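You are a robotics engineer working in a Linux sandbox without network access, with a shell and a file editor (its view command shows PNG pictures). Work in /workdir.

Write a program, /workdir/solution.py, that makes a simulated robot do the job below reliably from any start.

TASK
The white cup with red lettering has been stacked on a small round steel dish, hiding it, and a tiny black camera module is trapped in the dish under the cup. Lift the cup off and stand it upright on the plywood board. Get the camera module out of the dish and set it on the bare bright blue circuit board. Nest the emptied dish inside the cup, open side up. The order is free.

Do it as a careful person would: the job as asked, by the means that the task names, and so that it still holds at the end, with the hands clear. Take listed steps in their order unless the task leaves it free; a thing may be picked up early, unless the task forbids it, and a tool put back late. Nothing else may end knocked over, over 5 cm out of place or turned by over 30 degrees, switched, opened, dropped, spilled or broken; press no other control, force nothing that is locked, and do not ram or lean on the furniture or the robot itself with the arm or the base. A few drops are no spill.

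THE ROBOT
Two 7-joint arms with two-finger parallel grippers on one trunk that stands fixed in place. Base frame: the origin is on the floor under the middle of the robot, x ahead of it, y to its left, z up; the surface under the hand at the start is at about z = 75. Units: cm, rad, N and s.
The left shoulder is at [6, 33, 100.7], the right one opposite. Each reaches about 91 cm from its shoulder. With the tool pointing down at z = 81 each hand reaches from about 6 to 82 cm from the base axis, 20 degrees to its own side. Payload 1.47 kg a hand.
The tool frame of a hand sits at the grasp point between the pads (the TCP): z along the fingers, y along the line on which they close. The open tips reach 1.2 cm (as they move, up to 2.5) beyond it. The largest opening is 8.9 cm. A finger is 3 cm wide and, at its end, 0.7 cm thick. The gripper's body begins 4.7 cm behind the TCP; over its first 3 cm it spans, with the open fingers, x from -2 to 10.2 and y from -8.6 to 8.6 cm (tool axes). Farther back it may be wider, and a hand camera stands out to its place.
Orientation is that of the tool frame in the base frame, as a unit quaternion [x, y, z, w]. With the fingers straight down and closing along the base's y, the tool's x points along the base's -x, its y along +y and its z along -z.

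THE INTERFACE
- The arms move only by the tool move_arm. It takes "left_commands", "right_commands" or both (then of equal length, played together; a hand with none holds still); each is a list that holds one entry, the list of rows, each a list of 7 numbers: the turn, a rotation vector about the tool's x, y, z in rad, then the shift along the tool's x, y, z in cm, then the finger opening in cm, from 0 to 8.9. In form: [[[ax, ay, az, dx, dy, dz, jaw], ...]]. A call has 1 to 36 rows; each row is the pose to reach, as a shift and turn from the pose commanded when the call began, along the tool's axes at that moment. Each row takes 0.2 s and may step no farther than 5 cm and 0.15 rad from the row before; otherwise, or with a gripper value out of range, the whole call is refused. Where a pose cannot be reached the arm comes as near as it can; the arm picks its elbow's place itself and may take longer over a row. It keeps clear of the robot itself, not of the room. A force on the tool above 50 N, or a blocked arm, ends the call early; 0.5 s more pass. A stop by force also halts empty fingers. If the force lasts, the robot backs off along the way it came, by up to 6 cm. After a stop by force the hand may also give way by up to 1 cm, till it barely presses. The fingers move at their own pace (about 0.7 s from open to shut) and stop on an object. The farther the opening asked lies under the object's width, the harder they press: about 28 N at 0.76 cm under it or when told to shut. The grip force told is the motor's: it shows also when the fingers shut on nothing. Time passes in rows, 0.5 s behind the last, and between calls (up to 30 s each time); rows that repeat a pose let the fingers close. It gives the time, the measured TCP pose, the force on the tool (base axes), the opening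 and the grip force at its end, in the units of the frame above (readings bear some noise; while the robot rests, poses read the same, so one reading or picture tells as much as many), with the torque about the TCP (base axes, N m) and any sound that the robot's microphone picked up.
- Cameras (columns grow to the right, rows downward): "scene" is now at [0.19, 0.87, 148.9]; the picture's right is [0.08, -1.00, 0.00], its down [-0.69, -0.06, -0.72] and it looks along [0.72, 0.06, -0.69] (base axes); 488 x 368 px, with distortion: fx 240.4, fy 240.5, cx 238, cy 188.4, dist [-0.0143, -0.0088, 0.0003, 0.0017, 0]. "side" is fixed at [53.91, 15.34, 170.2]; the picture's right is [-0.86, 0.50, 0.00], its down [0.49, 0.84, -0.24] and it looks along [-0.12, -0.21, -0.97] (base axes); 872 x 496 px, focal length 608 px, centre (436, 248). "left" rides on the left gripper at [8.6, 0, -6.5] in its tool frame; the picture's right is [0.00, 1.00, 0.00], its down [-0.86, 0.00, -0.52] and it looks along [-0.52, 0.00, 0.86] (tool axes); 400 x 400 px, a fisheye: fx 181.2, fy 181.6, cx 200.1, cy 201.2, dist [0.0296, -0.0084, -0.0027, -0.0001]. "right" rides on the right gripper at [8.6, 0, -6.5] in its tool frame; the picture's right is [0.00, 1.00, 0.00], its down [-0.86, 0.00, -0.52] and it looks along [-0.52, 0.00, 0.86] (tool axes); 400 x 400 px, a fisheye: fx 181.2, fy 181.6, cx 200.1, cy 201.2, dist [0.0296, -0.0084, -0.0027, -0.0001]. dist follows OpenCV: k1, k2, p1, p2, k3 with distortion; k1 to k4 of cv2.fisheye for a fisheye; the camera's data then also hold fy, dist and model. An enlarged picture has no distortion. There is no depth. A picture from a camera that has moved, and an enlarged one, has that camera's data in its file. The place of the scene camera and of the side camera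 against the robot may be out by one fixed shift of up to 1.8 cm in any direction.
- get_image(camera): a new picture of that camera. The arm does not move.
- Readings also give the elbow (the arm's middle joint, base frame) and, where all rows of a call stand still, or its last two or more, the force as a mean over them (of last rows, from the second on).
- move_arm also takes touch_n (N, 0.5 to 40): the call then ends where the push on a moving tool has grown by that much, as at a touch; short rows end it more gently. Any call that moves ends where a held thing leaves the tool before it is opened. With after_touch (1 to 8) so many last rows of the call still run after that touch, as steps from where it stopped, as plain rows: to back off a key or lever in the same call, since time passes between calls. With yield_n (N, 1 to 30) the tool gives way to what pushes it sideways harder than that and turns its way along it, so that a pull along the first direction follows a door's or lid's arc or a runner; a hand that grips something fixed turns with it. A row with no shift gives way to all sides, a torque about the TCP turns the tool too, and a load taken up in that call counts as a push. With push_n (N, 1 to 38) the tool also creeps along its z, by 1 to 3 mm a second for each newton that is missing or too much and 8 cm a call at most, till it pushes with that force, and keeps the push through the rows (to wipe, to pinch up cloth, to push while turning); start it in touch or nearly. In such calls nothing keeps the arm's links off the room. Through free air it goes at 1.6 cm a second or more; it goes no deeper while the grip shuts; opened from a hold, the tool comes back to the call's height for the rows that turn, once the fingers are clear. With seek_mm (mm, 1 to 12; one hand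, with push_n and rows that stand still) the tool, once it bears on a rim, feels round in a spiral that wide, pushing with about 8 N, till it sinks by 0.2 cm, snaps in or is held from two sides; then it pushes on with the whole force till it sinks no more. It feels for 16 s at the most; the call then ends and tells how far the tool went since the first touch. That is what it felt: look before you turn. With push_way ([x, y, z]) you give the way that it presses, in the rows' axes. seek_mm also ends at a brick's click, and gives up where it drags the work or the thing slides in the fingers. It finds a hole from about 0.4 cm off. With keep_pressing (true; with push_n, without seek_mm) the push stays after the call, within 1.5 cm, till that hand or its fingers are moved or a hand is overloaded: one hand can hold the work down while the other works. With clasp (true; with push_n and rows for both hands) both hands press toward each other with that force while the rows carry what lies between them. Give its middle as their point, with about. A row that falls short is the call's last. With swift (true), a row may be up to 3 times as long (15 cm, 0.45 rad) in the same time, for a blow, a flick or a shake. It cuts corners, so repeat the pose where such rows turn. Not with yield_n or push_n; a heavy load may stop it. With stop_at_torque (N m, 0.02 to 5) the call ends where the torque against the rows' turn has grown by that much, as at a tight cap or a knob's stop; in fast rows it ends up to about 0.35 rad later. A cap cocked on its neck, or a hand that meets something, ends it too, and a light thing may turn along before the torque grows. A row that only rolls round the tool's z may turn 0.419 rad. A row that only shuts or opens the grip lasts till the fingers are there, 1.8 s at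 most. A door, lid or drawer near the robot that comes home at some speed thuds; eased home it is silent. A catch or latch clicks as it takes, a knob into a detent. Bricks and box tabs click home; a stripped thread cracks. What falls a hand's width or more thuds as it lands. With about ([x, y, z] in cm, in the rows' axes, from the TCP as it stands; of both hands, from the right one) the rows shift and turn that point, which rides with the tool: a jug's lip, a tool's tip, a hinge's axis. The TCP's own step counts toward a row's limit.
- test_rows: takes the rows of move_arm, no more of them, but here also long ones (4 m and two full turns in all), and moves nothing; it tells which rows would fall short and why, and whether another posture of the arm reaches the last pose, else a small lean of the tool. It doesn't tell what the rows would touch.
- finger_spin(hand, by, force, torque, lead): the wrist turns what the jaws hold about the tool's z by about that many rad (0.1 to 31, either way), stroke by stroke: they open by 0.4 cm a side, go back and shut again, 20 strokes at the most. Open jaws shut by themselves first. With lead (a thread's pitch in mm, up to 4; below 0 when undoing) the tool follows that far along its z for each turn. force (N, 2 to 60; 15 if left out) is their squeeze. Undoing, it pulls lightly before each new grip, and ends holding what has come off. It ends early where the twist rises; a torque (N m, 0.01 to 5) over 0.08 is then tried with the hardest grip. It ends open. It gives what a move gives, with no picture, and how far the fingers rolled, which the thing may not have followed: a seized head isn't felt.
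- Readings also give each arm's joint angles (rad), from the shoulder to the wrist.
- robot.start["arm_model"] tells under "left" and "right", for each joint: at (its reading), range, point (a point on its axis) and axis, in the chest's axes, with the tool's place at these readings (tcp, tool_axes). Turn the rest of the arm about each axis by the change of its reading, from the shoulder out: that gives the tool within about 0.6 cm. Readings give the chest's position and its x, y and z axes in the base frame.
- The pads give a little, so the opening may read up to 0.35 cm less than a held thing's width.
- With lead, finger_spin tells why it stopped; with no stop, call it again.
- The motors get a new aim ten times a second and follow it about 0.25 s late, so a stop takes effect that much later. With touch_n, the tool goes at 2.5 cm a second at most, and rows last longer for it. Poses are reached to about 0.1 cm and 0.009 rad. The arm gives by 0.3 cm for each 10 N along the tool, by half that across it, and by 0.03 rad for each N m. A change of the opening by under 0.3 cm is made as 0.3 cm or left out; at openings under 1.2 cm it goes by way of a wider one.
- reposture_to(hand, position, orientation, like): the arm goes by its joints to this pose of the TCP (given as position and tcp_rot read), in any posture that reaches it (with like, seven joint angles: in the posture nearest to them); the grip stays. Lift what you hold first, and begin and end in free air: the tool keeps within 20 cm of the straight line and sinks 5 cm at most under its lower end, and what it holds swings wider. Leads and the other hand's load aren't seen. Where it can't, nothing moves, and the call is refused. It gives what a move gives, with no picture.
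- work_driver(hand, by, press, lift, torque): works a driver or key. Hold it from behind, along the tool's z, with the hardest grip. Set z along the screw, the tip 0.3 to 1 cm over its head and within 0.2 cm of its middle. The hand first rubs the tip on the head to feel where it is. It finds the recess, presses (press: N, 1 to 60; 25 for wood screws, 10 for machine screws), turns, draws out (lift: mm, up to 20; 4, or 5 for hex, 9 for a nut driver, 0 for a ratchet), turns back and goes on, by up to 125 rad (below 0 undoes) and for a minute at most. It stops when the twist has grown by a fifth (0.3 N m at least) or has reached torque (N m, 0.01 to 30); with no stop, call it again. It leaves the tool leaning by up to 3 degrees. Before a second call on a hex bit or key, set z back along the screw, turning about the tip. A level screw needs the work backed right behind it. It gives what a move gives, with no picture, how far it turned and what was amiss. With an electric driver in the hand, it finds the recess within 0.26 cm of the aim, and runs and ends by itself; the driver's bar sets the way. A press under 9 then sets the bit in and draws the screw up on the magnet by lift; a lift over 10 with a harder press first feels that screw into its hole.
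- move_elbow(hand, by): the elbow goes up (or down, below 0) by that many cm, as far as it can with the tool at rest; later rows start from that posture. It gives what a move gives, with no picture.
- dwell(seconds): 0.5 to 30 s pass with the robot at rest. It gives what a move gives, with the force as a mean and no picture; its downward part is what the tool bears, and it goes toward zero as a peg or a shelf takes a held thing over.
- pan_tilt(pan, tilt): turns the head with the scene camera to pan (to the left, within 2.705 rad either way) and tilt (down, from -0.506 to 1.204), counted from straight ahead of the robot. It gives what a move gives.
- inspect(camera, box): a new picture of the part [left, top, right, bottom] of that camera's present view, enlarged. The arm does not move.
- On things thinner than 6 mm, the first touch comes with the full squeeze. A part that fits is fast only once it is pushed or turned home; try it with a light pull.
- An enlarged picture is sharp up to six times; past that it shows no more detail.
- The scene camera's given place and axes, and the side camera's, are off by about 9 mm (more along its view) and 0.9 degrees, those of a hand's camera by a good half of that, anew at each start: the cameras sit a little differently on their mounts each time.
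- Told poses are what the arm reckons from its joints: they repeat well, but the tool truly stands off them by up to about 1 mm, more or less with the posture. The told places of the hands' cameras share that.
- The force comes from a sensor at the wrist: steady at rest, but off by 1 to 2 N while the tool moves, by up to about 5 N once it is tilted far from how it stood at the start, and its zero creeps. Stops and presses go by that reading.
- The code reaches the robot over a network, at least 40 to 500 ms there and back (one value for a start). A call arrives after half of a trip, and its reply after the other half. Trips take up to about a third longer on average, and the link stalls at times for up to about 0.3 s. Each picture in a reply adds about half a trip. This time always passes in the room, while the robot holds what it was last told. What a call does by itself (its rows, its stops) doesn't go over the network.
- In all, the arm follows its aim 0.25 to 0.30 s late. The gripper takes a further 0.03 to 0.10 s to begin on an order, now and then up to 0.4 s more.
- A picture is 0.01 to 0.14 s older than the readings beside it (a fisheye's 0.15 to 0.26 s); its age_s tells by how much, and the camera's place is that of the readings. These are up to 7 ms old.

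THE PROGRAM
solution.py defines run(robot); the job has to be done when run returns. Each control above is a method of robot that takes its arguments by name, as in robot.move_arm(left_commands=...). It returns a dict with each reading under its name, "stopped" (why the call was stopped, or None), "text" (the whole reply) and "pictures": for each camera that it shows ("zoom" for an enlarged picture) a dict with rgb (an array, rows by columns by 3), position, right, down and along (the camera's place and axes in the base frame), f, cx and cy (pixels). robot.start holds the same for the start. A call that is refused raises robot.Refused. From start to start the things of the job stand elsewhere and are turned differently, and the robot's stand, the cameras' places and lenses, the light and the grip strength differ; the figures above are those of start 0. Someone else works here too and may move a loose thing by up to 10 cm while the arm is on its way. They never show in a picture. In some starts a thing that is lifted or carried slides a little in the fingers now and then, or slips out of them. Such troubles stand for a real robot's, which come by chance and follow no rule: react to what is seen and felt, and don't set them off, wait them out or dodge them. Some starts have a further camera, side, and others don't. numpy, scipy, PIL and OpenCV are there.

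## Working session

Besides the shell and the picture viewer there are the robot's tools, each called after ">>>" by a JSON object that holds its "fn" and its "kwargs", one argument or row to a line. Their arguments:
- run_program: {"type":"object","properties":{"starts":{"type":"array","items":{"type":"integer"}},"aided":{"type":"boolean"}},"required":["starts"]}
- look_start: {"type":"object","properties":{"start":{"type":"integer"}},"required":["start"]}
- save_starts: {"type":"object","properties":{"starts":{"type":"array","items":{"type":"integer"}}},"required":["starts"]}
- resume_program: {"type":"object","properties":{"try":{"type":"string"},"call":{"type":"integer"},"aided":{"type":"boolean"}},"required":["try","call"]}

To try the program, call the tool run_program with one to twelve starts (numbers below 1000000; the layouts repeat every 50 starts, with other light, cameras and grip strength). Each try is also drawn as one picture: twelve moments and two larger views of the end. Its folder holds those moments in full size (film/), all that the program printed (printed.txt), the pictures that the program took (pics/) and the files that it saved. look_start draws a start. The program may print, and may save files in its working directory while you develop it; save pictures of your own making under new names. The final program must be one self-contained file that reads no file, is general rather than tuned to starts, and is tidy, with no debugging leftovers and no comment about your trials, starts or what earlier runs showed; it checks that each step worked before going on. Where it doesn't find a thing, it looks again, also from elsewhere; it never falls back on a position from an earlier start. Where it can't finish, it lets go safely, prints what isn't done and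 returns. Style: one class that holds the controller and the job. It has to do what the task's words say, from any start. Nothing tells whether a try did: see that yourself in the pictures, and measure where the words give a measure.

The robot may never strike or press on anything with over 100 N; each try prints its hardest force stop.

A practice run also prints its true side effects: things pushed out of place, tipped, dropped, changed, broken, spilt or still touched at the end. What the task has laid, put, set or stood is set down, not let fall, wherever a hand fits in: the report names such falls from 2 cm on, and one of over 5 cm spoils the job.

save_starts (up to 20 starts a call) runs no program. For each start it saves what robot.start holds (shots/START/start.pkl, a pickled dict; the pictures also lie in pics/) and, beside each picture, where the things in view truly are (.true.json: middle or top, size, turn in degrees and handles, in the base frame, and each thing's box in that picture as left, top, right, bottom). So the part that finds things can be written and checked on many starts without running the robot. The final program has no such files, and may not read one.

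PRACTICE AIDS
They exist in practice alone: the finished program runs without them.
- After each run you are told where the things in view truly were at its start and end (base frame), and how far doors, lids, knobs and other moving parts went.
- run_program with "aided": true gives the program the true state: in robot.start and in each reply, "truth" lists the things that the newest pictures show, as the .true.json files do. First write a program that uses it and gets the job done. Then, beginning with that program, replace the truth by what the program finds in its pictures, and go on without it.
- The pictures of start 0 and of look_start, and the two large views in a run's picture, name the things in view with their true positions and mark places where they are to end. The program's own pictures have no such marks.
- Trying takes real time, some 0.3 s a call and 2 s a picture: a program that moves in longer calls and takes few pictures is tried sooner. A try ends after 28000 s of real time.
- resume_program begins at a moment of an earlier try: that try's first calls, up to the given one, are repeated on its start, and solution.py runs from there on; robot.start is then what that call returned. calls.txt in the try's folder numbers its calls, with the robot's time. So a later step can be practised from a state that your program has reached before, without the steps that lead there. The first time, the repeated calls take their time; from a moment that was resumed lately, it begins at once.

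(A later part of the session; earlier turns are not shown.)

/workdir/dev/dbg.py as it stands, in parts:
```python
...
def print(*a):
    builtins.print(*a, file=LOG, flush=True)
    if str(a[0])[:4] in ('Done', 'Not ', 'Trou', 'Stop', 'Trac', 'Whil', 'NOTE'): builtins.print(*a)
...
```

```bash
cd /workdir && sed -n 420,800p solution.py
```

```text
    @staticmethod
    def paleness(colours):
        return colours.min(-1) - 1.5 * np.ptp(colours, axis=-1)

    def evidence(self, views, xy, z, measure):
        """A colour measure on a level plane, averaged over views with most weight on the steepest."""
        total, count = 0, 0.01
        for view in views:
            colours, seen = self.colours(view, xy, z)
            place = self.camera(view)[0]
            weight = seen / (1 + (self.distance(xy, place) / (place[2] - z)) ** 2) ** 3
            total, count = total + weight * measure(colours), count + weight
        return (total / count).astype(np.float32)

    def fit_rectangle(self, evidence, xy, z, size, border, known=None):
        """Score and pose of the rectangle with the most evidence inside it and the least around it.

        A known pose is kept unless another one fits clearly better.
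        """
        def kernel(pose, points):
            inset = self.inset(pose, size, points)
            inner = self.ramp(inset, -cell / 2, cell / 2)
            outer = self.ramp(inset + border, -cell / 2, cell / 2) - inner
            return np.float32(inner / inner.sum() - outer / outer.sum())

        cell = xy[1, 0, 0] - xy[0, 0, 0]
        offsets = self.grid(np.zeros(2), np.hypot(*size) / 2 + 1.5 * border, cell)
        fits = [] if known is None else [(np.sum(evidence * kernel(known, xy)) + 0.13, known)]
        for angle in np.radians(np.arange(0, 90 if size[0] == size[1] else 180, 3)):
            shape = kernel(np.r_[0, 0, 0, angle], offsets)
            score = cv2.filter2D(np.float32(evidence), -1, shape, borderType=cv2.BORDER_CONSTANT)
            best = np.unravel_index(score.argmax(), score.shape)
            fits.append((score[best], np.r_[xy[best], z, angle]))
        return max(fits, key=lambda fit: fit[0])

    def ring_votes(self, view, xy, z, radius):
        """For each middle, the share of a circle's edge that is grey inside and less pale outside."""
        def shifted(plan, offset):
            return cv2.warpAffine(np.float32(plan), np.c_[np.eye(2), offset[::-1] / cell], plan.shape[::-1],
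                                  flags=cv2.INTER_LINEAR | cv2.WARP_INVERSE_MAP)

        cell = xy[1, 0, 0] - xy[0, 0, 0]
        colours, seen = self.colours(view, xy, z)
        pale, grey, gap = self.paleness(colours), self.grey(colours), max(cell, 0.2)
        votes, count = 0, 0
        for way in self.compass(36):
            inside, outside = way * (radius - gap), way * (radius + gap)
            visible = shifted(seen, inside) * shifted(seen, outside)
            edge = self.ramp(shifted(pale, inside) - shifted(pale, outside), 0.1, 0.4)
            votes, count = votes + visible * edge * shifted(grey, inside), count + visible
        return votes / np.maximum(count, 24)

    def fit_circle(self, view, pose, radius):
        """Refine a pale circle seen from above: the share of its edge found, and the pose that its size implies."""
        def misfit(circle, points):
            return self.distance(points, circle) - circle[2]

        ways = self.compass(90)
        circle = np.r_[pose[:2], radius]
        for spread in (0.5, 0.25):
            radii = circle[2] + np.linspace(-spread, spread, 41)
            colours, seen = self.colours(view, circle[:2] + ways[:, None] * radii[:, None], pose[2], 0.8)
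            fall = -np.gradient(self.paleness(colours), axis=1) * self.grey(np.roll(colours, round(2.5 / spread), 1))
            fall = (fall * seen)[:, 2:-2] / (radii[1] - radii[0])
            points = circle[:2] + ways * radii[fall.argmax(1) + 2, None]
            fit = least_squares(misfit, circle, args=(points,), loss="cauchy", f_scale=0.05)
            circle = fit.x
        place, found = self.camera(view)[0], (np.abs(fit.fun) < 0.1) & (fall.max(1) > 1)
        return found.mean(), np.r_[place + (np.r_[circle[:2], pose[2]] - place) * radius / circle[2], 0]

    def spot_circle(self, views, xy, radius, heights):
        fits = []
        for z in heights:
            votes = np.sort([self.ring_votes(view, xy, z, radius) for view in views], 0)[-3:].mean(0)
            best = np.unravel_index(votes.argmax(), votes.shape)
            fits.append((votes[best], np.r_[xy[best], z, 0]))
        return max(fits, key=lambda fit: fit[0])

    def spot_board(self, views, xy, known):
        """The board is blue with grey parts; its direction points to the less blue end."""
        z, cell = TABLE + HEIGHT[BOARD], xy[1, 0, 0] - xy[0, 0, 0]
        blue = self.evidence(views, xy, z, self.blue)
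        near = ndimage.distance_transform_edt(cv2.GaussianBlur(blue, (0, 0), 0.3 / cell) < 0.4) * cell < 3
        evidence = (blue + near * self.evidence(views, xy, z, self.cool)) / 2
        score, pose = self.fit_rectangle(evidence, xy, z, SIZE[BOARD], 0.8, known)
        lengthwise = (xy - pose[:2]) @ self.heading(pose[3])
        if pose is not known and np.sum(blue * lengthwise * (self.inset(pose, SIZE[BOARD], xy) > 0)) > 0:
            pose[3] += np.pi
        return score, pose

    def board_changes(self, view, xy):
        """Where the board looks different from when it was first measured."""
        (first_view, then), now = self.bare_board, self.things[BOARD]
        turn = Rotation.from_rotvec([0, 0, now[3] - then[3]]).as_matrix()[:2, :2]
        before = self.colours(first_view, then[:2] + (xy - now[:2]) @ turn, then[2])[0]
        change = np.abs(self.colours(view, xy, now[2])[0] - before).max(-1)
        brush = self.round_brush(round(0.3 / (xy[1, 0, 0] - xy[0, 0, 0])) | 1)
        change = cv2.morphologyEx(self.ramp(change, 0.2, 0.35), cv2.MORPH_OPEN, brush)
        return cv2.morphologyEx(change, cv2.MORPH_CLOSE, brush, iterations=3)

    def plywood_changes(self, view):
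        """The area over which the wood colour has come or gone since the plywood was measured, the cup left aside."""
        plywood, cell = self.things[PLYWOOD], 0.25
        xy, z = self.grid(plywood, 17, cell), plywood[2]
        then, now = (self.evidence([each], xy, z, self.wood) for each in (self.plywood_view, view))
        cup = ndimage.binary_dilation(self.paleness(self.colours(view, xy, z)[0]) > -0.45, iterations=5)
        changed = (then * now < -0.3) & ~cup & (self.inset(plywood, SIZE[PLYWOOD], xy) > -2)
        return ndimage.binary_opening(changed, iterations=2).sum() * cell ** 2

    def new_blocks(self, views, xy, z):
        """Evidence of small blocks: black ones in the dish, elsewhere dull ones that were not there at the start."""
        cell, from_dish = xy[1, 0, 0] - xy[0, 0, 0], self.distance(xy, self.things[DISH])
        on_board = self.inset(self.things[BOARD], SIZE[BOARD], xy) > 0
        evidence = self.evidence(views, xy, z, self.dull) * (from_dish > RADIUS[DISH] + 0.1)
        evidence[on_board] *= self.board_changes(views[0], xy)[on_board]
        evidence = np.where(from_dish < 2.4, self.evidence(views, xy, z, self.black), evidence)
        old = self.evidence(self.surveyed, xy, TABLE + 0.3, lambda c: self.grey(1.3 * c) * (c.max(-1) < 0.4))
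        old[on_board | (from_dish < 7)] = 0
        blocks = np.zeros_like(evidence)
        for width in (0.6, 0.33):
            opened = cv2.morphologyEx(evidence, cv2.MORPH_OPEN, self.round_brush(round(width / cell) | 1))
            labels = ndimage.label(opened > 0.35)[0]
            for label, box in enumerate(ndimage.find_objects(labels), 1):
                blob = labels == label
                if max(blob[box].shape) * cell < 2.2 and np.percentile(old[blob], 80) < 0.8:
                    blocks[blob] = opened[blob]
        return blocks

    def spot_module(self, views, xy):
        """Also notes which face the module shows; when it lies on its side, its direction is that of its lens."""
        z = TABLE + FLOOR + 0.5
        evidence = self.new_blocks(views, xy, z)
        (score, pose), (side_score, side) = (self.fit_rectangle(evidence, xy, z, size, 0.3)
                                             for size in (SIZE[MODULE], MODULE_SIDE))
        weights = evidence * (self.distance(xy, side) < 1) + 1e-9
        ahead, aside = ((xy - side[:2]) @ self.heading(side[3] + turn) for turn in (0, np.pi / 2))
        spread = np.cov([ahead.ravel(), aside.ravel(), np.abs(aside.ravel())], aweights=weights.ravel())
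        square = spread[0, 0] > 0.7 * spread[1, 1]
        self.module_face = "lens" if self.lens_at(views[0], pose) else "back" if square else "side"
        side[3] += np.pi * (spread[0, 2] > 0)
        return max(score, side_score) + 0.5 * (self.module_face == "lens"), side if self.module_face == "side" else pose

    def lens_at(self, view, pose):
        """Is there a spot at a place from which every way out crosses the same light and dark rings?"""
        rays = self.compass(24)[:, None] * np.linspace(0.1, 0.5, 17)[:, None]
        xy = self.grid(pose, 0.24, 0.04).reshape(-1, 1, 1, 2) + rays
        light = self.colours(view, xy.reshape(-1, 17, 2), pose[2])[0].mean(-1).reshape(xy.shape[:3])
        detail = light - ndimage.gaussian_filter1d(light, 3)
        shared = np.median(detail, 1, keepdims=True)
        shared /= np.linalg.norm(shared, axis=-1, keepdims=True) + 1e-9
        return np.percentile(np.sum(detail * shared, -1), 20, axis=1).max() > 0.14

    def spot(self, name, views, centre, half, known=None):
        """Score and pose of the best match for a thing within a square around a centre."""
        half = half + (RADIUS[name] if name in RADIUS else SIZE[name][0] / 2) + 1
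        xy = self.grid(centre, half, min(0.3, np.max(half) / 120))
        if name in RADIUS:
            feet = (0, 0.7, HEIGHT[DISH]) if name == CUP else (-1.2, 0, HEIGHT[PLYWOOD])
            return self.spot_circle(views, xy, RADIUS[name], TABLE + HEIGHT[name] + np.array(feet))
        if name == PLYWOOD:
            z = TABLE + HEIGHT[PLYWOOD]
            return self.fit_rectangle(self.evidence(views, xy, z, self.wood), xy, z, SIZE[PLYWOOD], 1.5)
        return self.spot_board(views, xy, known) if name == BOARD else self.spot_module(views, xy)

    # Finding the things

    def survey(self):
        """Look the table over with each hand, calibrate its camera and spot the things in plain view."""
        self.surveyed = []
        self.hand = "right"
        for hand in SIDE:
            self.take(hand)
            views = []
            for x, y, height, wrist in SURVEY:
                place = np.array([x, SIDE[hand] * y, TABLE + height])
                yaw = self.yaw_at(place, wrist)
                self.travel(place - self.orientation(yaw).apply(self.nominal[hand][0]), yaw)
                views.append(self.look())
            self.balance(views)
            self.calibrate(views)
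            self.surveyed += views
        self.looks = []
        for name in (CUP, PLYWOOD, BOARD):
            self.things[name] = self.spot(name, self.surveyed, *WORK_AREA)[1]

    def sight(self, name, place):
        """Look for a thing from above a place; gives its pose or None."""
        self.hover(place)
        view, half = (self.zoom(place, 8), 5) if name == MODULE else (self.look(), 13)
        score, pose = self.spot(name, [view], place, half)
        return pose if score > 0.36 else None

    def measure(self, name, pose):
        """Confirm a sighted thing from straight above it; gives its exact pose or None."""
        if self.distance(self.camera(self.looks[-1])[0], pose) > 2.5:
            self.hover(pose)
        if name in RADIUS:
            view = self.zoom(pose, RADIUS[name] + 1.5)
            share, exact = self.fit_circle(view, pose, RADIUS[name])
            if name == DISH:
                # Upside down, the dish shows only its narrower base.
                self.dish_upturned = exact[2] < TABLE
                if self.dish_upturned:
                    share, exact = self.fit_circle(view, np.r_[exact[:2], TABLE + HEIGHT[DISH]], DISH_BASE_RADIUS)
            return exact if share > 0.6 and -1 < exact[2] - HEIGHT[name] - TABLE < 2.5 else None
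        view = self.look() if name == PLYWOOD else self.zoom(pose, SIZE[name][0] / 2 + 2)
        score, exact = self.spot(name, [view], pose, 1.5)
        if score < (0.65 if name == MODULE else 0.42):
            return None
        if name == PLYWOOD:
            self.plywood_view = view
        elif name == BOARD:
            self.bare_board = self.bare_board or (view, exact)
        elif self.distance(exact, pose) > 1 or self.height_at(exact[None]) > TABLE + 3:
            return None
        return exact

    def search(self, name):
        """Look for a thing where it was last known, else around there, else anywhere; gives its pose or None."""
        if name == MODULE and self.module_in_dish():
            self.locate(DISH)
            self.things[MODULE][:2] = self.things[DISH][:2]
        last = self.things[name]
        around = [np.zeros(2), *(9 * self.compass(5))]
        if name == MODULE:
            around += list(17 * self.compass(10))
        elif not self.load:
            around += list(SWEEP - last[:2])
        for shift in around:
            place = last + np.r_[shift, 0, 0]
            if not np.any(shift) or np.all(np.abs(place[:2] - WORK_AREA[0]) < WORK_AREA[1] - (10, 15)):
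                pose = self.sight(name, place)
                pose = None if pose is None else self.measure(name, pose)
                if pose is not None:
                    self.things[name] = pose
                    return pose
        return None

    def locate(self, name):
        if self.search(name) is None:
            raise LookupError(f"the {name} is nowhere to be seen")
        return self.things[name]

    def still_there(self, name):
        """A glance from wherever the hand is: has the thing stayed where it was measured?"""
        if name == MODULE:
            return not self.module_in_dish() or self.still_there(DISH)
        if name == PLYWOOD:
            return self.plywood_changes(self.look()) < 9
        known = self.things[name]
        score, pose = self.spot(name, [self.look()], known, 6, known)
        return score > 0.25 and abs(np.sin(pose[3] - known[3])) < 0.12 and self.distance(pose, known) < 0.8

    def approaches(self, name):
        """Yield a thing's pose for one approach after another, until it is seen not to have moved meanwhile."""
        for _ in range(ATTEMPTS):
            known = self.things[name].copy()
            yield known
            if self.still_there(name):
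                return
            if self.distance(self.locate(name), known) < 0.3:
                yield self.things[name]
                return
        raise RuntimeError(f"the {name} keeps moving")

    # Keeping clear of the other things

    def map_heights(self):
        """Bound how high things stand: space is free along each sight line to a low surface that two views agree on."""
        def blur(plan):
            return cv2.GaussianBlur(plan, (0, 0), 2.2)

        xy, views = self.area, self.surveyed + self.looks
        places = [self.camera(view)[0] for view in views]
        low = [self.evidence([view], xy, TABLE + HEIGHT[PLYWOOD], self.wood) > 0.3 for view in views]
        low = [ndimage.binary_opening(plan, iterations=3) for plan in low]
        for z in TABLE + np.array([0, 0.4, 0.8, 1.3]):
            plans = []
            for view in views:
                colours, seen = self.colours(view, xy, z, 1.0)
                detail = colours - blur(colours)
                plans.append((detail, blur(np.einsum("ijk,ijk->ij", detail, detail)), seen))
            for i, (a, power_a, seen_a) in enumerate(plans):
                for j, (b, power_b, seen_b) in enumerate(plans[:i]):
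                    if 10 < self.distance(places[i], places[j]) < 45:
                        likeness = 2 * blur(np.einsum("ijk,ijk->ij", a, b)) / (power_a + power_b + 3e-4)
                        alike = np.uint8(seen_a & seen_b & (likeness > 0.8))
                        alike = cv2.morphologyEx(alike, cv2.MORPH_OPEN, np.ones((4, 4))) > 0
                        low[i] |= alike
                        low[j] |= alike
        heights = np.full(xy.shape[:2], 13, np.uint8)
        for height in range(12, 0, -1):
            for place, free in zip(places, low):
                behind = place[:2] + (xy - place[:2]) * (place[2] - TABLE - 0.5) / (place[2] - TABLE - height)
                heights[self.lookup(free, behind)] = height
        known = (self.distance(xy, self.things[CUP]) < 10) | (self.distance(xy, self.things[DISH]) < 5)
        heights[known | (heights <= 2)] = 0
        heights = cv2.morphologyEx(heights, cv2.MORPH_OPEN, self.round_brush(5))
        self.heights = TABLE + cv2.dilate(heights, self.round_brush(11))

    def lookup(self, plan, xy):
        cells = (xy[..., :2] - self.area[0, 0]) / (self.area[1, 1] - self.area[0, 0])
        return ndimage.map_coordinates(plan, np.moveaxis(cells, -1, 0), order=0)

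    def height_at(self, points):
        heights = np.maximum(self.lookup(self.heights, points), TABLE)
        for name in (PLYWOOD, BOARD):
            heights[self.inset(self.things[name], SIZE[name], points) > -0.7] = self.things[name][2]
        for name, inner, outer in ((DISH, DISH_FLOOR_RADIUS, RADIUS[DISH] + 0.3), (CUP, 0, RADIUS[CUP] + 1)):
            if not self.load or self.load["name"] != name:
                distance = self.distance(points, self.things[name])
                heights[(inner <= distance) & (distance < outer)] = self.things[name][2]
        return heights

    def intrusion(self, position, yaw, lean):
        """How deep each point of the gripper would lie in what stands on the table."""
        spread = np.sign(GRIPPER[:, 1]) * max(0, self.jaw[self.hand] / 2 - 1.1) * self.ramp(GRIPPER[:, 2], -8, TIP)
        points = position + self.orientation(yaw, lean).apply(GRIPPER + np.outer(spread, [0, 1, 0]))
        return np.maximum(self.height_at(points) - points[:, 2], 0)

    def awkwardness(self, position, yaw, lean, wrist):
        """What speaks against a pose: things in the way, want of reach, leaning, twisting and mishaps there."""
        slack = min(self.slack(position, lean), self.slack(position + [0, 0, 4], lean))
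        twist = SIDE[self.hand] * (yaw - self.bearing(position))
        mishaps = sum(self.distance(position, place) < 2 and abs(yaw - angle) < 0.4 for place, angle in self.mishaps)
        return (self.intrusion(position, yaw, lean).sum() + 20 * max(0, -slack) + 5 * mishaps
                + 3 * np.linalg.norm(lean) + 0.1 * abs(twist - wrist) + 200 * max(0, abs(twist - np.pi) - 2.45))

    def easiest(self, poses, wrist=WRIST):
        return min(poses, key=lambda pose: self.awkwardness(*pose, wrist))

    def yaws_at(self, point):
        return self.yaw_at(point, np.arange(3, 22) * np.pi / 12)

    def spare_place(self, near):
        """A bare spot in front of the robot and near a point, where the hand has the room and the reach to tilt."""
        def drawback(xy):
            under, around = self.grid(xy, 5, 0.5), self.grid(xy, 15, 2.5)
            return (30 * np.mean((self.height_at(under) > TABLE) + self.lookup(flat_things, under))
                    + 3 * np.mean(self.height_at(around) - TABLE) + max(0, 8 - self.slack(np.r_[xy, TABLE + 3]))
                    + 0.1 * self.distance(xy, near) + max(0, abs(xy[1]) - 28))

        colourless = self.evidence(self.surveyed, self.area, TABLE + 0.5, self.colourless)
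        flat_things = cv2.dilate(self.ramp(colourless, 0.3, 0.6), self.round_brush(9))
        return np.r_[min(self.grid(near, 24, 3).reshape(-1, 2), key=drawback), TABLE]

    def poise(self, position, yaw, lean):
        """Go to just above a pose, or to where the gripper is still clear of everything under it."""
        self.travel(position + [0, 0, max(2.2, self.intrusion(position, yaw, lean).max() + 0.5)], yaw, lean)

    def passing_height(self, start, end):
        """The least height at which the hand and its load get over everything between two (position, yaw, lean)."""
        shape, z = np.r_[GRIPPER, self.load["underside"]], end[0][2]
        for t in np.linspace(0, 1, 4 + int(self.distance(start[0], end[0]) / 1.5 + 4 * abs(end[1] - start[1]))):
            position, yaw, lean = (a + t * (b - a) for a, b in zip(start, end))
            points = self.orientation(yaw, lean).apply(shape) + [*position[:2], 0]
            z = max(z, np.max(np.maximum(self.height_at(points) + 0.6, CARRY_Z) - points[:, 2]))
        return z

    def carry(self, position, yaw, lean=UPRIGHT):
        """Carry the load to above a position as low as can be, going round what is tall."""
        def legs(route):
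            return [(self.distance(a[0], b[0]), self.passing_height(a, b), b) for a, b in zip(route, route[1:])]

        start, goal = (self.pose()[0], *self.attitude()), (position, yaw, lean)
        corners = [position + np.r_[offset, 0] for far in (10, 18) for offset in far * self.compass(12)]
        routes = [legs([start, goal])]
        routes += [legs([start, (corner, yaw, lean), goal]) for corner in corners if self.slack(corner, lean) > 1]
        lowest = min(routes, key=lambda route: sum((length + 3) * (z - CARRY_Z) for length, z, _ in route))
        for _, z, (end, yaw, lean) in lowest:
            here = self.pose()[0]
            if abs(here[2] - z) > 0.3:
                self.move(np.r_[here[:2], z], step=0.6 if z > here[2] and here[2] < TABLE + 6 else 1.5)
            self.move(np.r_[end[:2], z], yaw, lean, step=1.6)
        self.settle(np.r_[position[:2], min(z, position[2] + 1.5)], yaw, lean, step=1.2)

    # Handling

    def grip(self, name, widths, underside):
        """Shut the fingers on a thing, whose underside is given in the base frame, and check its width."""
```

```bash
cd /workdir && sed -n 800,1130p solution.py
```

```text
        """Shut the fingers on a thing, whose underside is given in the base frame, and check its width."""
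        position, rotation = self.pose()
        opening = self.jaw[self.hand]
        self.set_jaw(0)
        if not widths[0] < self.opening() < widths[1]:
            self.set_jaw(opening)
            raise RuntimeError(f"the fingers missed the {name}")
        self.load = {"name": name, "from": (position, *self.attitude()), "jaw": opening,
                     "middle": rotation.inv().apply(self.things[name][:3] - position),
                     "underside": rotation.inv().apply(underside - position)}

    def release(self, opening):
        """Open the fingers and note where the load is left."""
        position, rotation = self.pose()
        self.things[self.load["name"]][:2] = (position + rotation.apply(self.load["middle"]))[:2]
        self.load = None
        self.set_jaw(opening)

    def let_go(self):
        """Get clear after a mishap; what is still in the fingers is set back where it was taken."""
        self.mishaps.append((self.pose()[0], self.attitude()[0]))
        if self.load and self.opening() > EMPTY:
            try:
                position, yaw, lean = self.load["from"]
                self.travel(position + [0, 0, 4], yaw, lean)
                self.lower(position, 0.5, 2)
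            except RuntimeError as trouble:
                print(f"While setting it back, {trouble}.")
        if self.load:
            self.release(self.load["jaw"] if self.opening() > EMPTY else 0)
        try:
            self.rise()
        except RuntimeError:
            self.rise()

    def disc(self, middle, radius, z):
        xy = np.concatenate([middle[:2] + r * self.compass(16) for r in (radius / 2, radius)])
        return np.c_[xy, np.full(len(xy), z)]

    def outward(self, yaw):
        """The level direction from the pinched wall of the cup or dish to its middle."""
        return -SIDE[self.hand] * self.heading(yaw + np.pi / 2)

    def wall_grasps(self, middle, radius, z):
        return [(np.r_[middle[:2] - radius * self.outward(yaw), z], yaw, UPRIGHT) for yaw in self.yaws_at(middle)]

    # The cup

    def check_cup(self):
        if not self.cup_lifted or self.inset(self.things[PLYWOOD], SIZE[PLYWOOD], self.things[CUP]) < 0:
            return False
        self.take_hand_for(CUP)
        cup = self.locate(CUP)
        plywood = self.things[PLYWOOD] if self.still_there(PLYWOOD) else self.locate(PLYWOOD)
        return self.inset(plywood, SIZE[PLYWOOD], cup) > 3.5 and abs(cup[2] - HEIGHT[CUP] - plywood[2]) < 0.8

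    def cup_place(self, plywood):
        """A new place on the plywood's middle line that is in reach and leaves room at the dish and the board."""
        def merit(shift):
            place = plywood[:2] + shift * self.heading(plywood[3])
            room = min(self.distance(place, self.things[DISH]), self.distance(place, self.things[BOARD]), 16)
            change = min(self.distance(place, self.things[CUP]), 7.5)
            return room + 2 * change + 3 * min(self.slack(np.r_[place, TRAVEL_Z]), 3) - 0.12 * shift ** 2
        return plywood[:2] + max(np.linspace(-7.5, 7.5, 13), key=merit) * self.heading(plywood[3])

    def stand_cup(self):
        self.take_hand_for(CUP, PLYWOOD)
        self.jaw[self.hand] = 3.5
        self.locate(PLYWOOD)
        self.locate(CUP)
        for cup in self.approaches(CUP):
            if not self.cup_lifted:
                self.things[DISH] = np.r_[cup[:2], TABLE + HEIGHT[DISH], 0]
                self.things[MODULE] = self.things[DISH].copy()
            self.map_heights()
            for yaw in (self.yaw_at(cup), self.yaw_at(cup, np.pi)):
                grasp = np.r_[cup[:2] - 4.5 * self.outward(yaw), cup[2] - 0.8]
                if self.slack(grasp) > 0:
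                    break
            self.travel(grasp + [0, 0, 4.8], yaw)
        if (self.lower(grasp, 0, 3, step=0.4) or 0) > 0.5:
            raise RuntimeError("a finger met the cup's rim")
        self.grip(CUP, (0.35, 1.0), self.disc(cup, 4.5, cup[2] - HEIGHT[CUP] - 0.7))
        self.rise(grasp[2] + 1.4)
        self.cup_lifted = True
        for plywood in self.approaches(PLYWOOD):
            z = grasp[2] + plywood[2] + HEIGHT[CUP] - cup[2]
            position, yaw, _ = self.easiest(self.wall_grasps(self.cup_place(plywood), 4.25, z))
            self.carry(position, yaw)
        if self.lower(position, 0.8, 2.5, step=0.2) is None:
            raise RuntimeError("the cup met no support")
        self.release(2.5)
        self.rise()

    # The camera module

    def module_in_dish(self):
        return self.distance(self.things[MODULE], self.things[DISH]) < RADIUS[DISH]

    def rolls(self):
        """The ways in which the module is still to be rolled onto its base."""
        return ROLLS[self.module_face] if self.rolls_left and not self.module_in_dish() else []

    def lane(self, board):
        """The clear lane between the parts near the board's middle."""
        return np.r_[board[:2] + 0.45 * self.heading(board[3]), board[2:]]

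    def check_module(self):
        if MODULE not in self.things or self.inset(self.things[BOARD], SIZE[BOARD], self.things[MODULE]) < -1:
            return False
        self.take_hand_for(BOARD)
        board = self.locate(BOARD)
        lane = self.lane(board)
        bare = self.evidence([self.zoom(lane, 4)], self.grid(lane, 0.9, 0.05), lane[2] + 0.6, self.blue)
        if ndimage.uniform_filter(bare, 15)[7:-7, 7:-7].min() < 0.15:
            self.things[MODULE] = lane
            return self.measure(MODULE, lane) is None or not self.rolls()
        return self.inset(board, SIZE[BOARD], self.locate(MODULE)) > 0.7 and not self.rolls()

    def fingertip_pose(self, point, support, yaw, tilt, held):
        """The tool, tilted to its camera's side, with its tips on a support and a held point over a place."""
        lean = -tilt * self.heading(yaw)
        xy = point[:2] - self.orientation(yaw, lean).apply(held)[:2]
        return np.r_[xy, support + TIP * np.cos(tilt) + PAD * abs(np.sin(tilt))], yaw, lean

    @staticmethod
    def pad_point(tilt, shift=0.0):
        """Where the pads take the module; a tilted tool takes it near their lower corner."""
        return np.array([np.clip(shift - 3.2 * tilt, -1.1, 0.9), 0, TIP - 0.4])

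    def module_settings(self, place, tilt, held):
        return [self.fingertip_pose(place, place[2], yaw, tilt, held) for yaw in self.yaws_at(place)]

    def clutter_around(self, module, support):
        """Points of the flat things near the module, on which a fingertip could land."""
        xy, z = self.grid(module, 3.5, 0.15), support + 0.6
        colourless = self.evidence([self.zoom(module, 4)], xy, z, self.colourless)
        found = (colourless > 0.5) & (self.distance(xy, module) > 1.1)
        return np.c_[xy[found], np.full(found.sum(), z)]

    def module_grasp(self, module, place, rolls):
        """A grasp, if possible square to the module's sides: its pose, the point held and the tilt to set it down at.

        A module that has tumbled is rolled a quarter turn by taking it at one tilt and setting it down at another.
        """
        def setting(tilt):
            poses = self.module_settings(place, tilt, self.pad_point(tilt))
            return min(self.awkwardness(*pose, np.pi) for pose in poses)

        def crowding(position, yaw, lean):
            x, y, z = ((clutter - position) @ self.orientation(yaw, lean).as_matrix()).T
            return np.sqrt(np.sum((np.abs(x) < PAD + 0.3) & (np.abs(y) < 2.1) & (z < TIP)))

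        tilts = np.arange(0, 0.66, 0.05)
        settings = {tilt: setting(tilt) for tilt in (*tilts, *(roll[2] for roll in rolls))}
        in_dish = self.module_in_dish()
        if in_dish:
            support, clutter = TABLE + FLOOR, np.zeros((0, 3))
            turns, tilts = range(4), [min(tilts, key=settings.get)]
        else:
            support = min(self.height_at(module[None])[0], TABLE + 1)
            turns, clutter = np.arange(12) / 3, self.clutter_around(module, support)
        middle, options = self.yaw_at(module, np.pi), []
        for quarters, first, last in [(turn, tilt, tilt) for turn in turns for tilt in tilts] + rolls:
            yaw = middle + (module[3] + quarters * np.pi / 2 - middle + np.pi) % (2 * np.pi) - np.pi
            for shift in [(self.things[DISH] - module)[:2] @ self.heading(yaw)] if in_dish else (0, -1, 1):
                held = self.pad_point(max(first, last), shift)
                pose = self.fingertip_pose(module, support, yaw, first, held)
                cost = (self.awkwardness(*pose, np.pi) + settings[last] + 1.5 * crowding(*pose)
                        + 2 * (quarters % 1 > 0) + 0.5 * (not in_dish and shift != 0) - 15 * (last != first))
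                options.append((cost, pose, held, last))
        return min(options, key=lambda option: option[0])[1:]

    def set_module(self):
        """Set the module on the board or, if it has tumbled, roll it over at a spare place first."""
        if MODULE not in self.things or self.distance(self.things[CUP], self.things[MODULE]) < RADIUS[CUP]:
            raise LookupError("the cup still covers the camera module")
        self.take_hand_for(MODULE, BOARD)
        self.jaw[self.hand] = 2.2
        self.locate(BOARD)
        self.locate(MODULE)
        self.map_heights()
        rolls = self.rolls()
        self.rolls_left -= bool(rolls)
        goal = self.spare_place(self.things[MODULE]) if rolls else self.lane(self.things[BOARD])
        for module in self.approaches(MODULE):
            (grasp, yaw, lean), held, tilt = self.module_grasp(module, goal, rolls)
            self.poise(grasp, yaw, lean)
        if (self.lower(grasp, 0.6, 2) or 0) > (0.55 if self.module_in_dish() else 1.1):
            raise RuntimeError("the fingers did not get down beside the camera module")
        self.move(self.pose()[0] + [0, 0, 0.1])
        self.grip(MODULE, (0.55, 1.8), self.disc(module, 0.9, module[2] - 0.9))
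        self.rise(self.pose()[0][2] + 1.8)
        for place in [goal] if rolls else map(self.lane, self.approaches(BOARD)):
            position, yaw, lean = self.easiest(self.module_settings(place, tilt, held), np.pi + 1.2 * bool(rolls))
            self.carry(position + [0, 0, 2], yaw, lean)
        if self.lower(position, 0.7, 2) is None:
            raise RuntimeError("the camera module met no support")
        self.release(2.2)
        self.move(self.pose()[0] + [0, 0, 2.5], step=0.8)
        self.rise()

    # The dish

    def check_dish(self):
        """Seen from above, the floor of the nested dish is a bright disc just over the cup's floor."""
        near = DISH in self.things and self.distance(self.things[DISH], self.things[CUP]) < RADIUS[CUP] + 2
        if not near and not self.dish_nested:
            return False
        self.take_hand_for(CUP)
        cup = self.locate(CUP)
        view, z = self.zoom(cup, 3.5), cup[2] - HEIGHT[CUP] + 2 * FLOOR
        score, pose = self.spot_circle([view], self.grid(cup, 4.2, 0.07), DISH_FLOOR_RADIUS, [z])
        share, pose = self.fit_circle(view, pose, DISH_FLOOR_RADIUS)
        self.dish_nested = score > 0.5 and share > 0.7 and abs(pose[2] - z) < 1
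        return self.dish_nested

    def turn_dish_over(self):
        """Take the dish across its rim, stand it on its edge a little past upright and let it tip onto its base."""
        def pose_at(place, yaw, tilt, height):
            lean = -tilt * self.heading(yaw)
            return place + [0, 0, height] - self.orientation(yaw, lean).apply([0.2 - PAD, 0, WIDE_TIP]), yaw, lean

        def turning(yaw):
            return [pose_at(spare, yaw, *stage) for stage in ((1.05, 2.5), (0.5, 4), (0, 4.5), (-0.55, 4.5))]

        dish = self.things[DISH]
        base, spare = dish[:3] - [0, 0, HEIGHT[DISH]], self.spare_place(dish)
        self.jaw[self.hand] = 7.6
        grasp, first, lean = self.easiest([pose_at(base, yaw, 1.05, 0.2) for yaw in self.yaws_at(dish)], np.pi)
        yaw = min(self.yaws_at(spare),
                  key=lambda yaw: sum(self.awkwardness(*pose, np.pi) for pose in turning(yaw)) + abs(yaw - first))
        self.poise(grasp, first, lean)
        self.lower(grasp, 0.8, 2)
        self.grip(DISH, (5.4, 7), self.disc(dish, RADIUS[DISH], base[2]))
        self.carry(*turning(yaw)[0])
        for pose in turning(yaw)[1:]:
            self.move(*pose, step=0.8)
        self.lower(pose_at(spare, yaw, -0.55, RADIUS[DISH])[0], 1, 2)
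        self.release(8)
        self.move(self.pose()[0] + [0, 0, 6], step=1)
        self.move(spare + [0, 0, 12], yaw, UPRIGHT)
        self.rise()

    def nest_dish(self):
        if DISH not in self.things or self.module_in_dish():
            raise LookupError("the dish is not empty")
        self.take_hand_for(DISH, CUP)
        self.jaw[self.hand] = 2.2
        self.locate(CUP)
        dish = self.search(DISH)
        apart = 0 if dish is None else self.distance(dish, self.things[CUP])
        if apart < 2 * RADIUS[CUP] and not self.cup_shifted:
            # A dish that leans on the cup, unrecognised, falls flat when the cup is stood elsewhere.
            self.cup_shifted = True
            return self.stand_cup()
        if apart < RADIUS[CUP]:
            raise LookupError("the dish is nowhere within the fingers' reach")
        self.map_heights()
        if self.dish_upturned:
            return self.turn_dish_over()
        for dish in self.approaches(DISH):
            grasp, yaw, lean = self.easiest(self.wall_grasps(dish, 2.7, dish[2] - HEIGHT[DISH] + FLOOR + TIP))
            self.poise(grasp, yaw, lean)
        self.lower(grasp, 0.8, 2)
        self.move(self.pose()[0] + [0, 0, 0.05])
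        self.grip(DISH, (0.4, 1.4), self.disc(dish, RADIUS[DISH], dish[2] - 3.4))
        cup = self.things[CUP]
        way = self.distance(grasp, cup)
        if way > 20:
            beside = cup[:2] + (grasp[:2] - cup[:2]) * 15 / way
            self.carry(np.r_[beside, grasp[2] + 3], self.yaw_at(cup))
        else:
            self.move(grasp + [0, 0, 3], step=0.6)
        for cup in self.approaches(CUP):
            # The pinched dish hangs aslant; this pose lets it deepest into the cup with the fingers free to open.
            yaw = self.yaw_at(cup)
            outward = self.outward(yaw)
            position = np.r_[cup[:2] - 1.3 * outward, cup[2] - 3.3]
            self.rise(cup[2] + 6)
            self.settle(np.r_[position[:2], cup[2] + 6], yaw, -0.09 * outward, step=2)
        height = self.lower(position + [0, 0, 0.2], 1.0, 1.2, step=0.1)
        if height is None or height > 2.5:
            raise RuntimeError("the dish did not go into the cup")
        inside = self.pose()[0]
        self.move(inside + np.r_[0.1 * outward, 0.2])
        self.release(1.4)
        if self.opening() < 1.2:
            self.move(inside + np.r_[0.4 * outward, 0.8], step=0.2)
            self.set_jaw(1.4)
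        self.move(inside + np.r_[0.4 * outward, 2.5], step=0.5)
        self.rise()

    # The job

    def attempt(self, action, check):
        """Repeat an action until its check holds; tells whether it does."""
        for left in range(ATTEMPTS, -1, -1):
            try:
                if check():
                    return True
                if left:
                    action()
            except (RuntimeError, LookupError, ValueError, self.robot.Refused) as trouble:
                print(f"Trouble: {trouble}.")
                self.let_go()
                if isinstance(trouble, LookupError):
                    break
        return False

    def run(self):
        steps = {"the cup standing on the plywood": (self.stand_cup, self.check_cup),
                 "the camera module on the blue board": (self.set_module, self.check_module),
                 "the dish nested in the cup": (self.nest_dish, self.check_dish)}
        undone = list(steps)
        try:
            if self.attempt(self.survey, lambda: bool(self.things)):
                # The second round confirms that everything still holds, and mends what does not.
                for _ in range(2):
                    undone = [goal for goal, step in steps.items() if not self.attempt(*step)]
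            self.park()
        except (RuntimeError, self.robot.Refused) as trouble:
            print(f"Stopped: {trouble}.")
        print("Not done: " + "; ".join(undone) + "." if undone else "Done.")


def run(robot):
    Job(robot).run()
```

```bash
cd /workdir && cat > t33.py <<'E'
import glob,os,cv2,numpy as np,sys
run=sys.argv[1]
ds=sorted(glob.glob(f'runs/{run}_start*'))
ds=[d for d in ds if os.path.isdir(d)]
if len(sys.argv)>2: ds=[d for d in ds if d.split('start')[-1] in sys.argv[2:]]
rows=[]
for d in ds:
    fs=sorted(glob.glob(d+'/pics/*_zoom.png'))[-5:]
    r=[]
    for f in fs:
        im=cv2.resize(cv2.imread(f),(320,320),interpolation=cv2.INTER_AREA)
        cv2.putText(im,d.split('start')[-1]+' '+os.path.basename(f),(4,16),0,0.5,(0,255,255),1)
        r.append(im)
    rows.append(np.hstack(r))
for i in range(0,len(rows),4):
    cv2.imwrite(f'view/end_{run}_{i//4}.png',np.vstack(rows[i:i+4]))
    print(f'view/end_{run}_{i//4}.png')
E
python3 t33.py 033
```

```text
view/end_033_0.png
view/end_033_1.png
view/end_033_2.png
```

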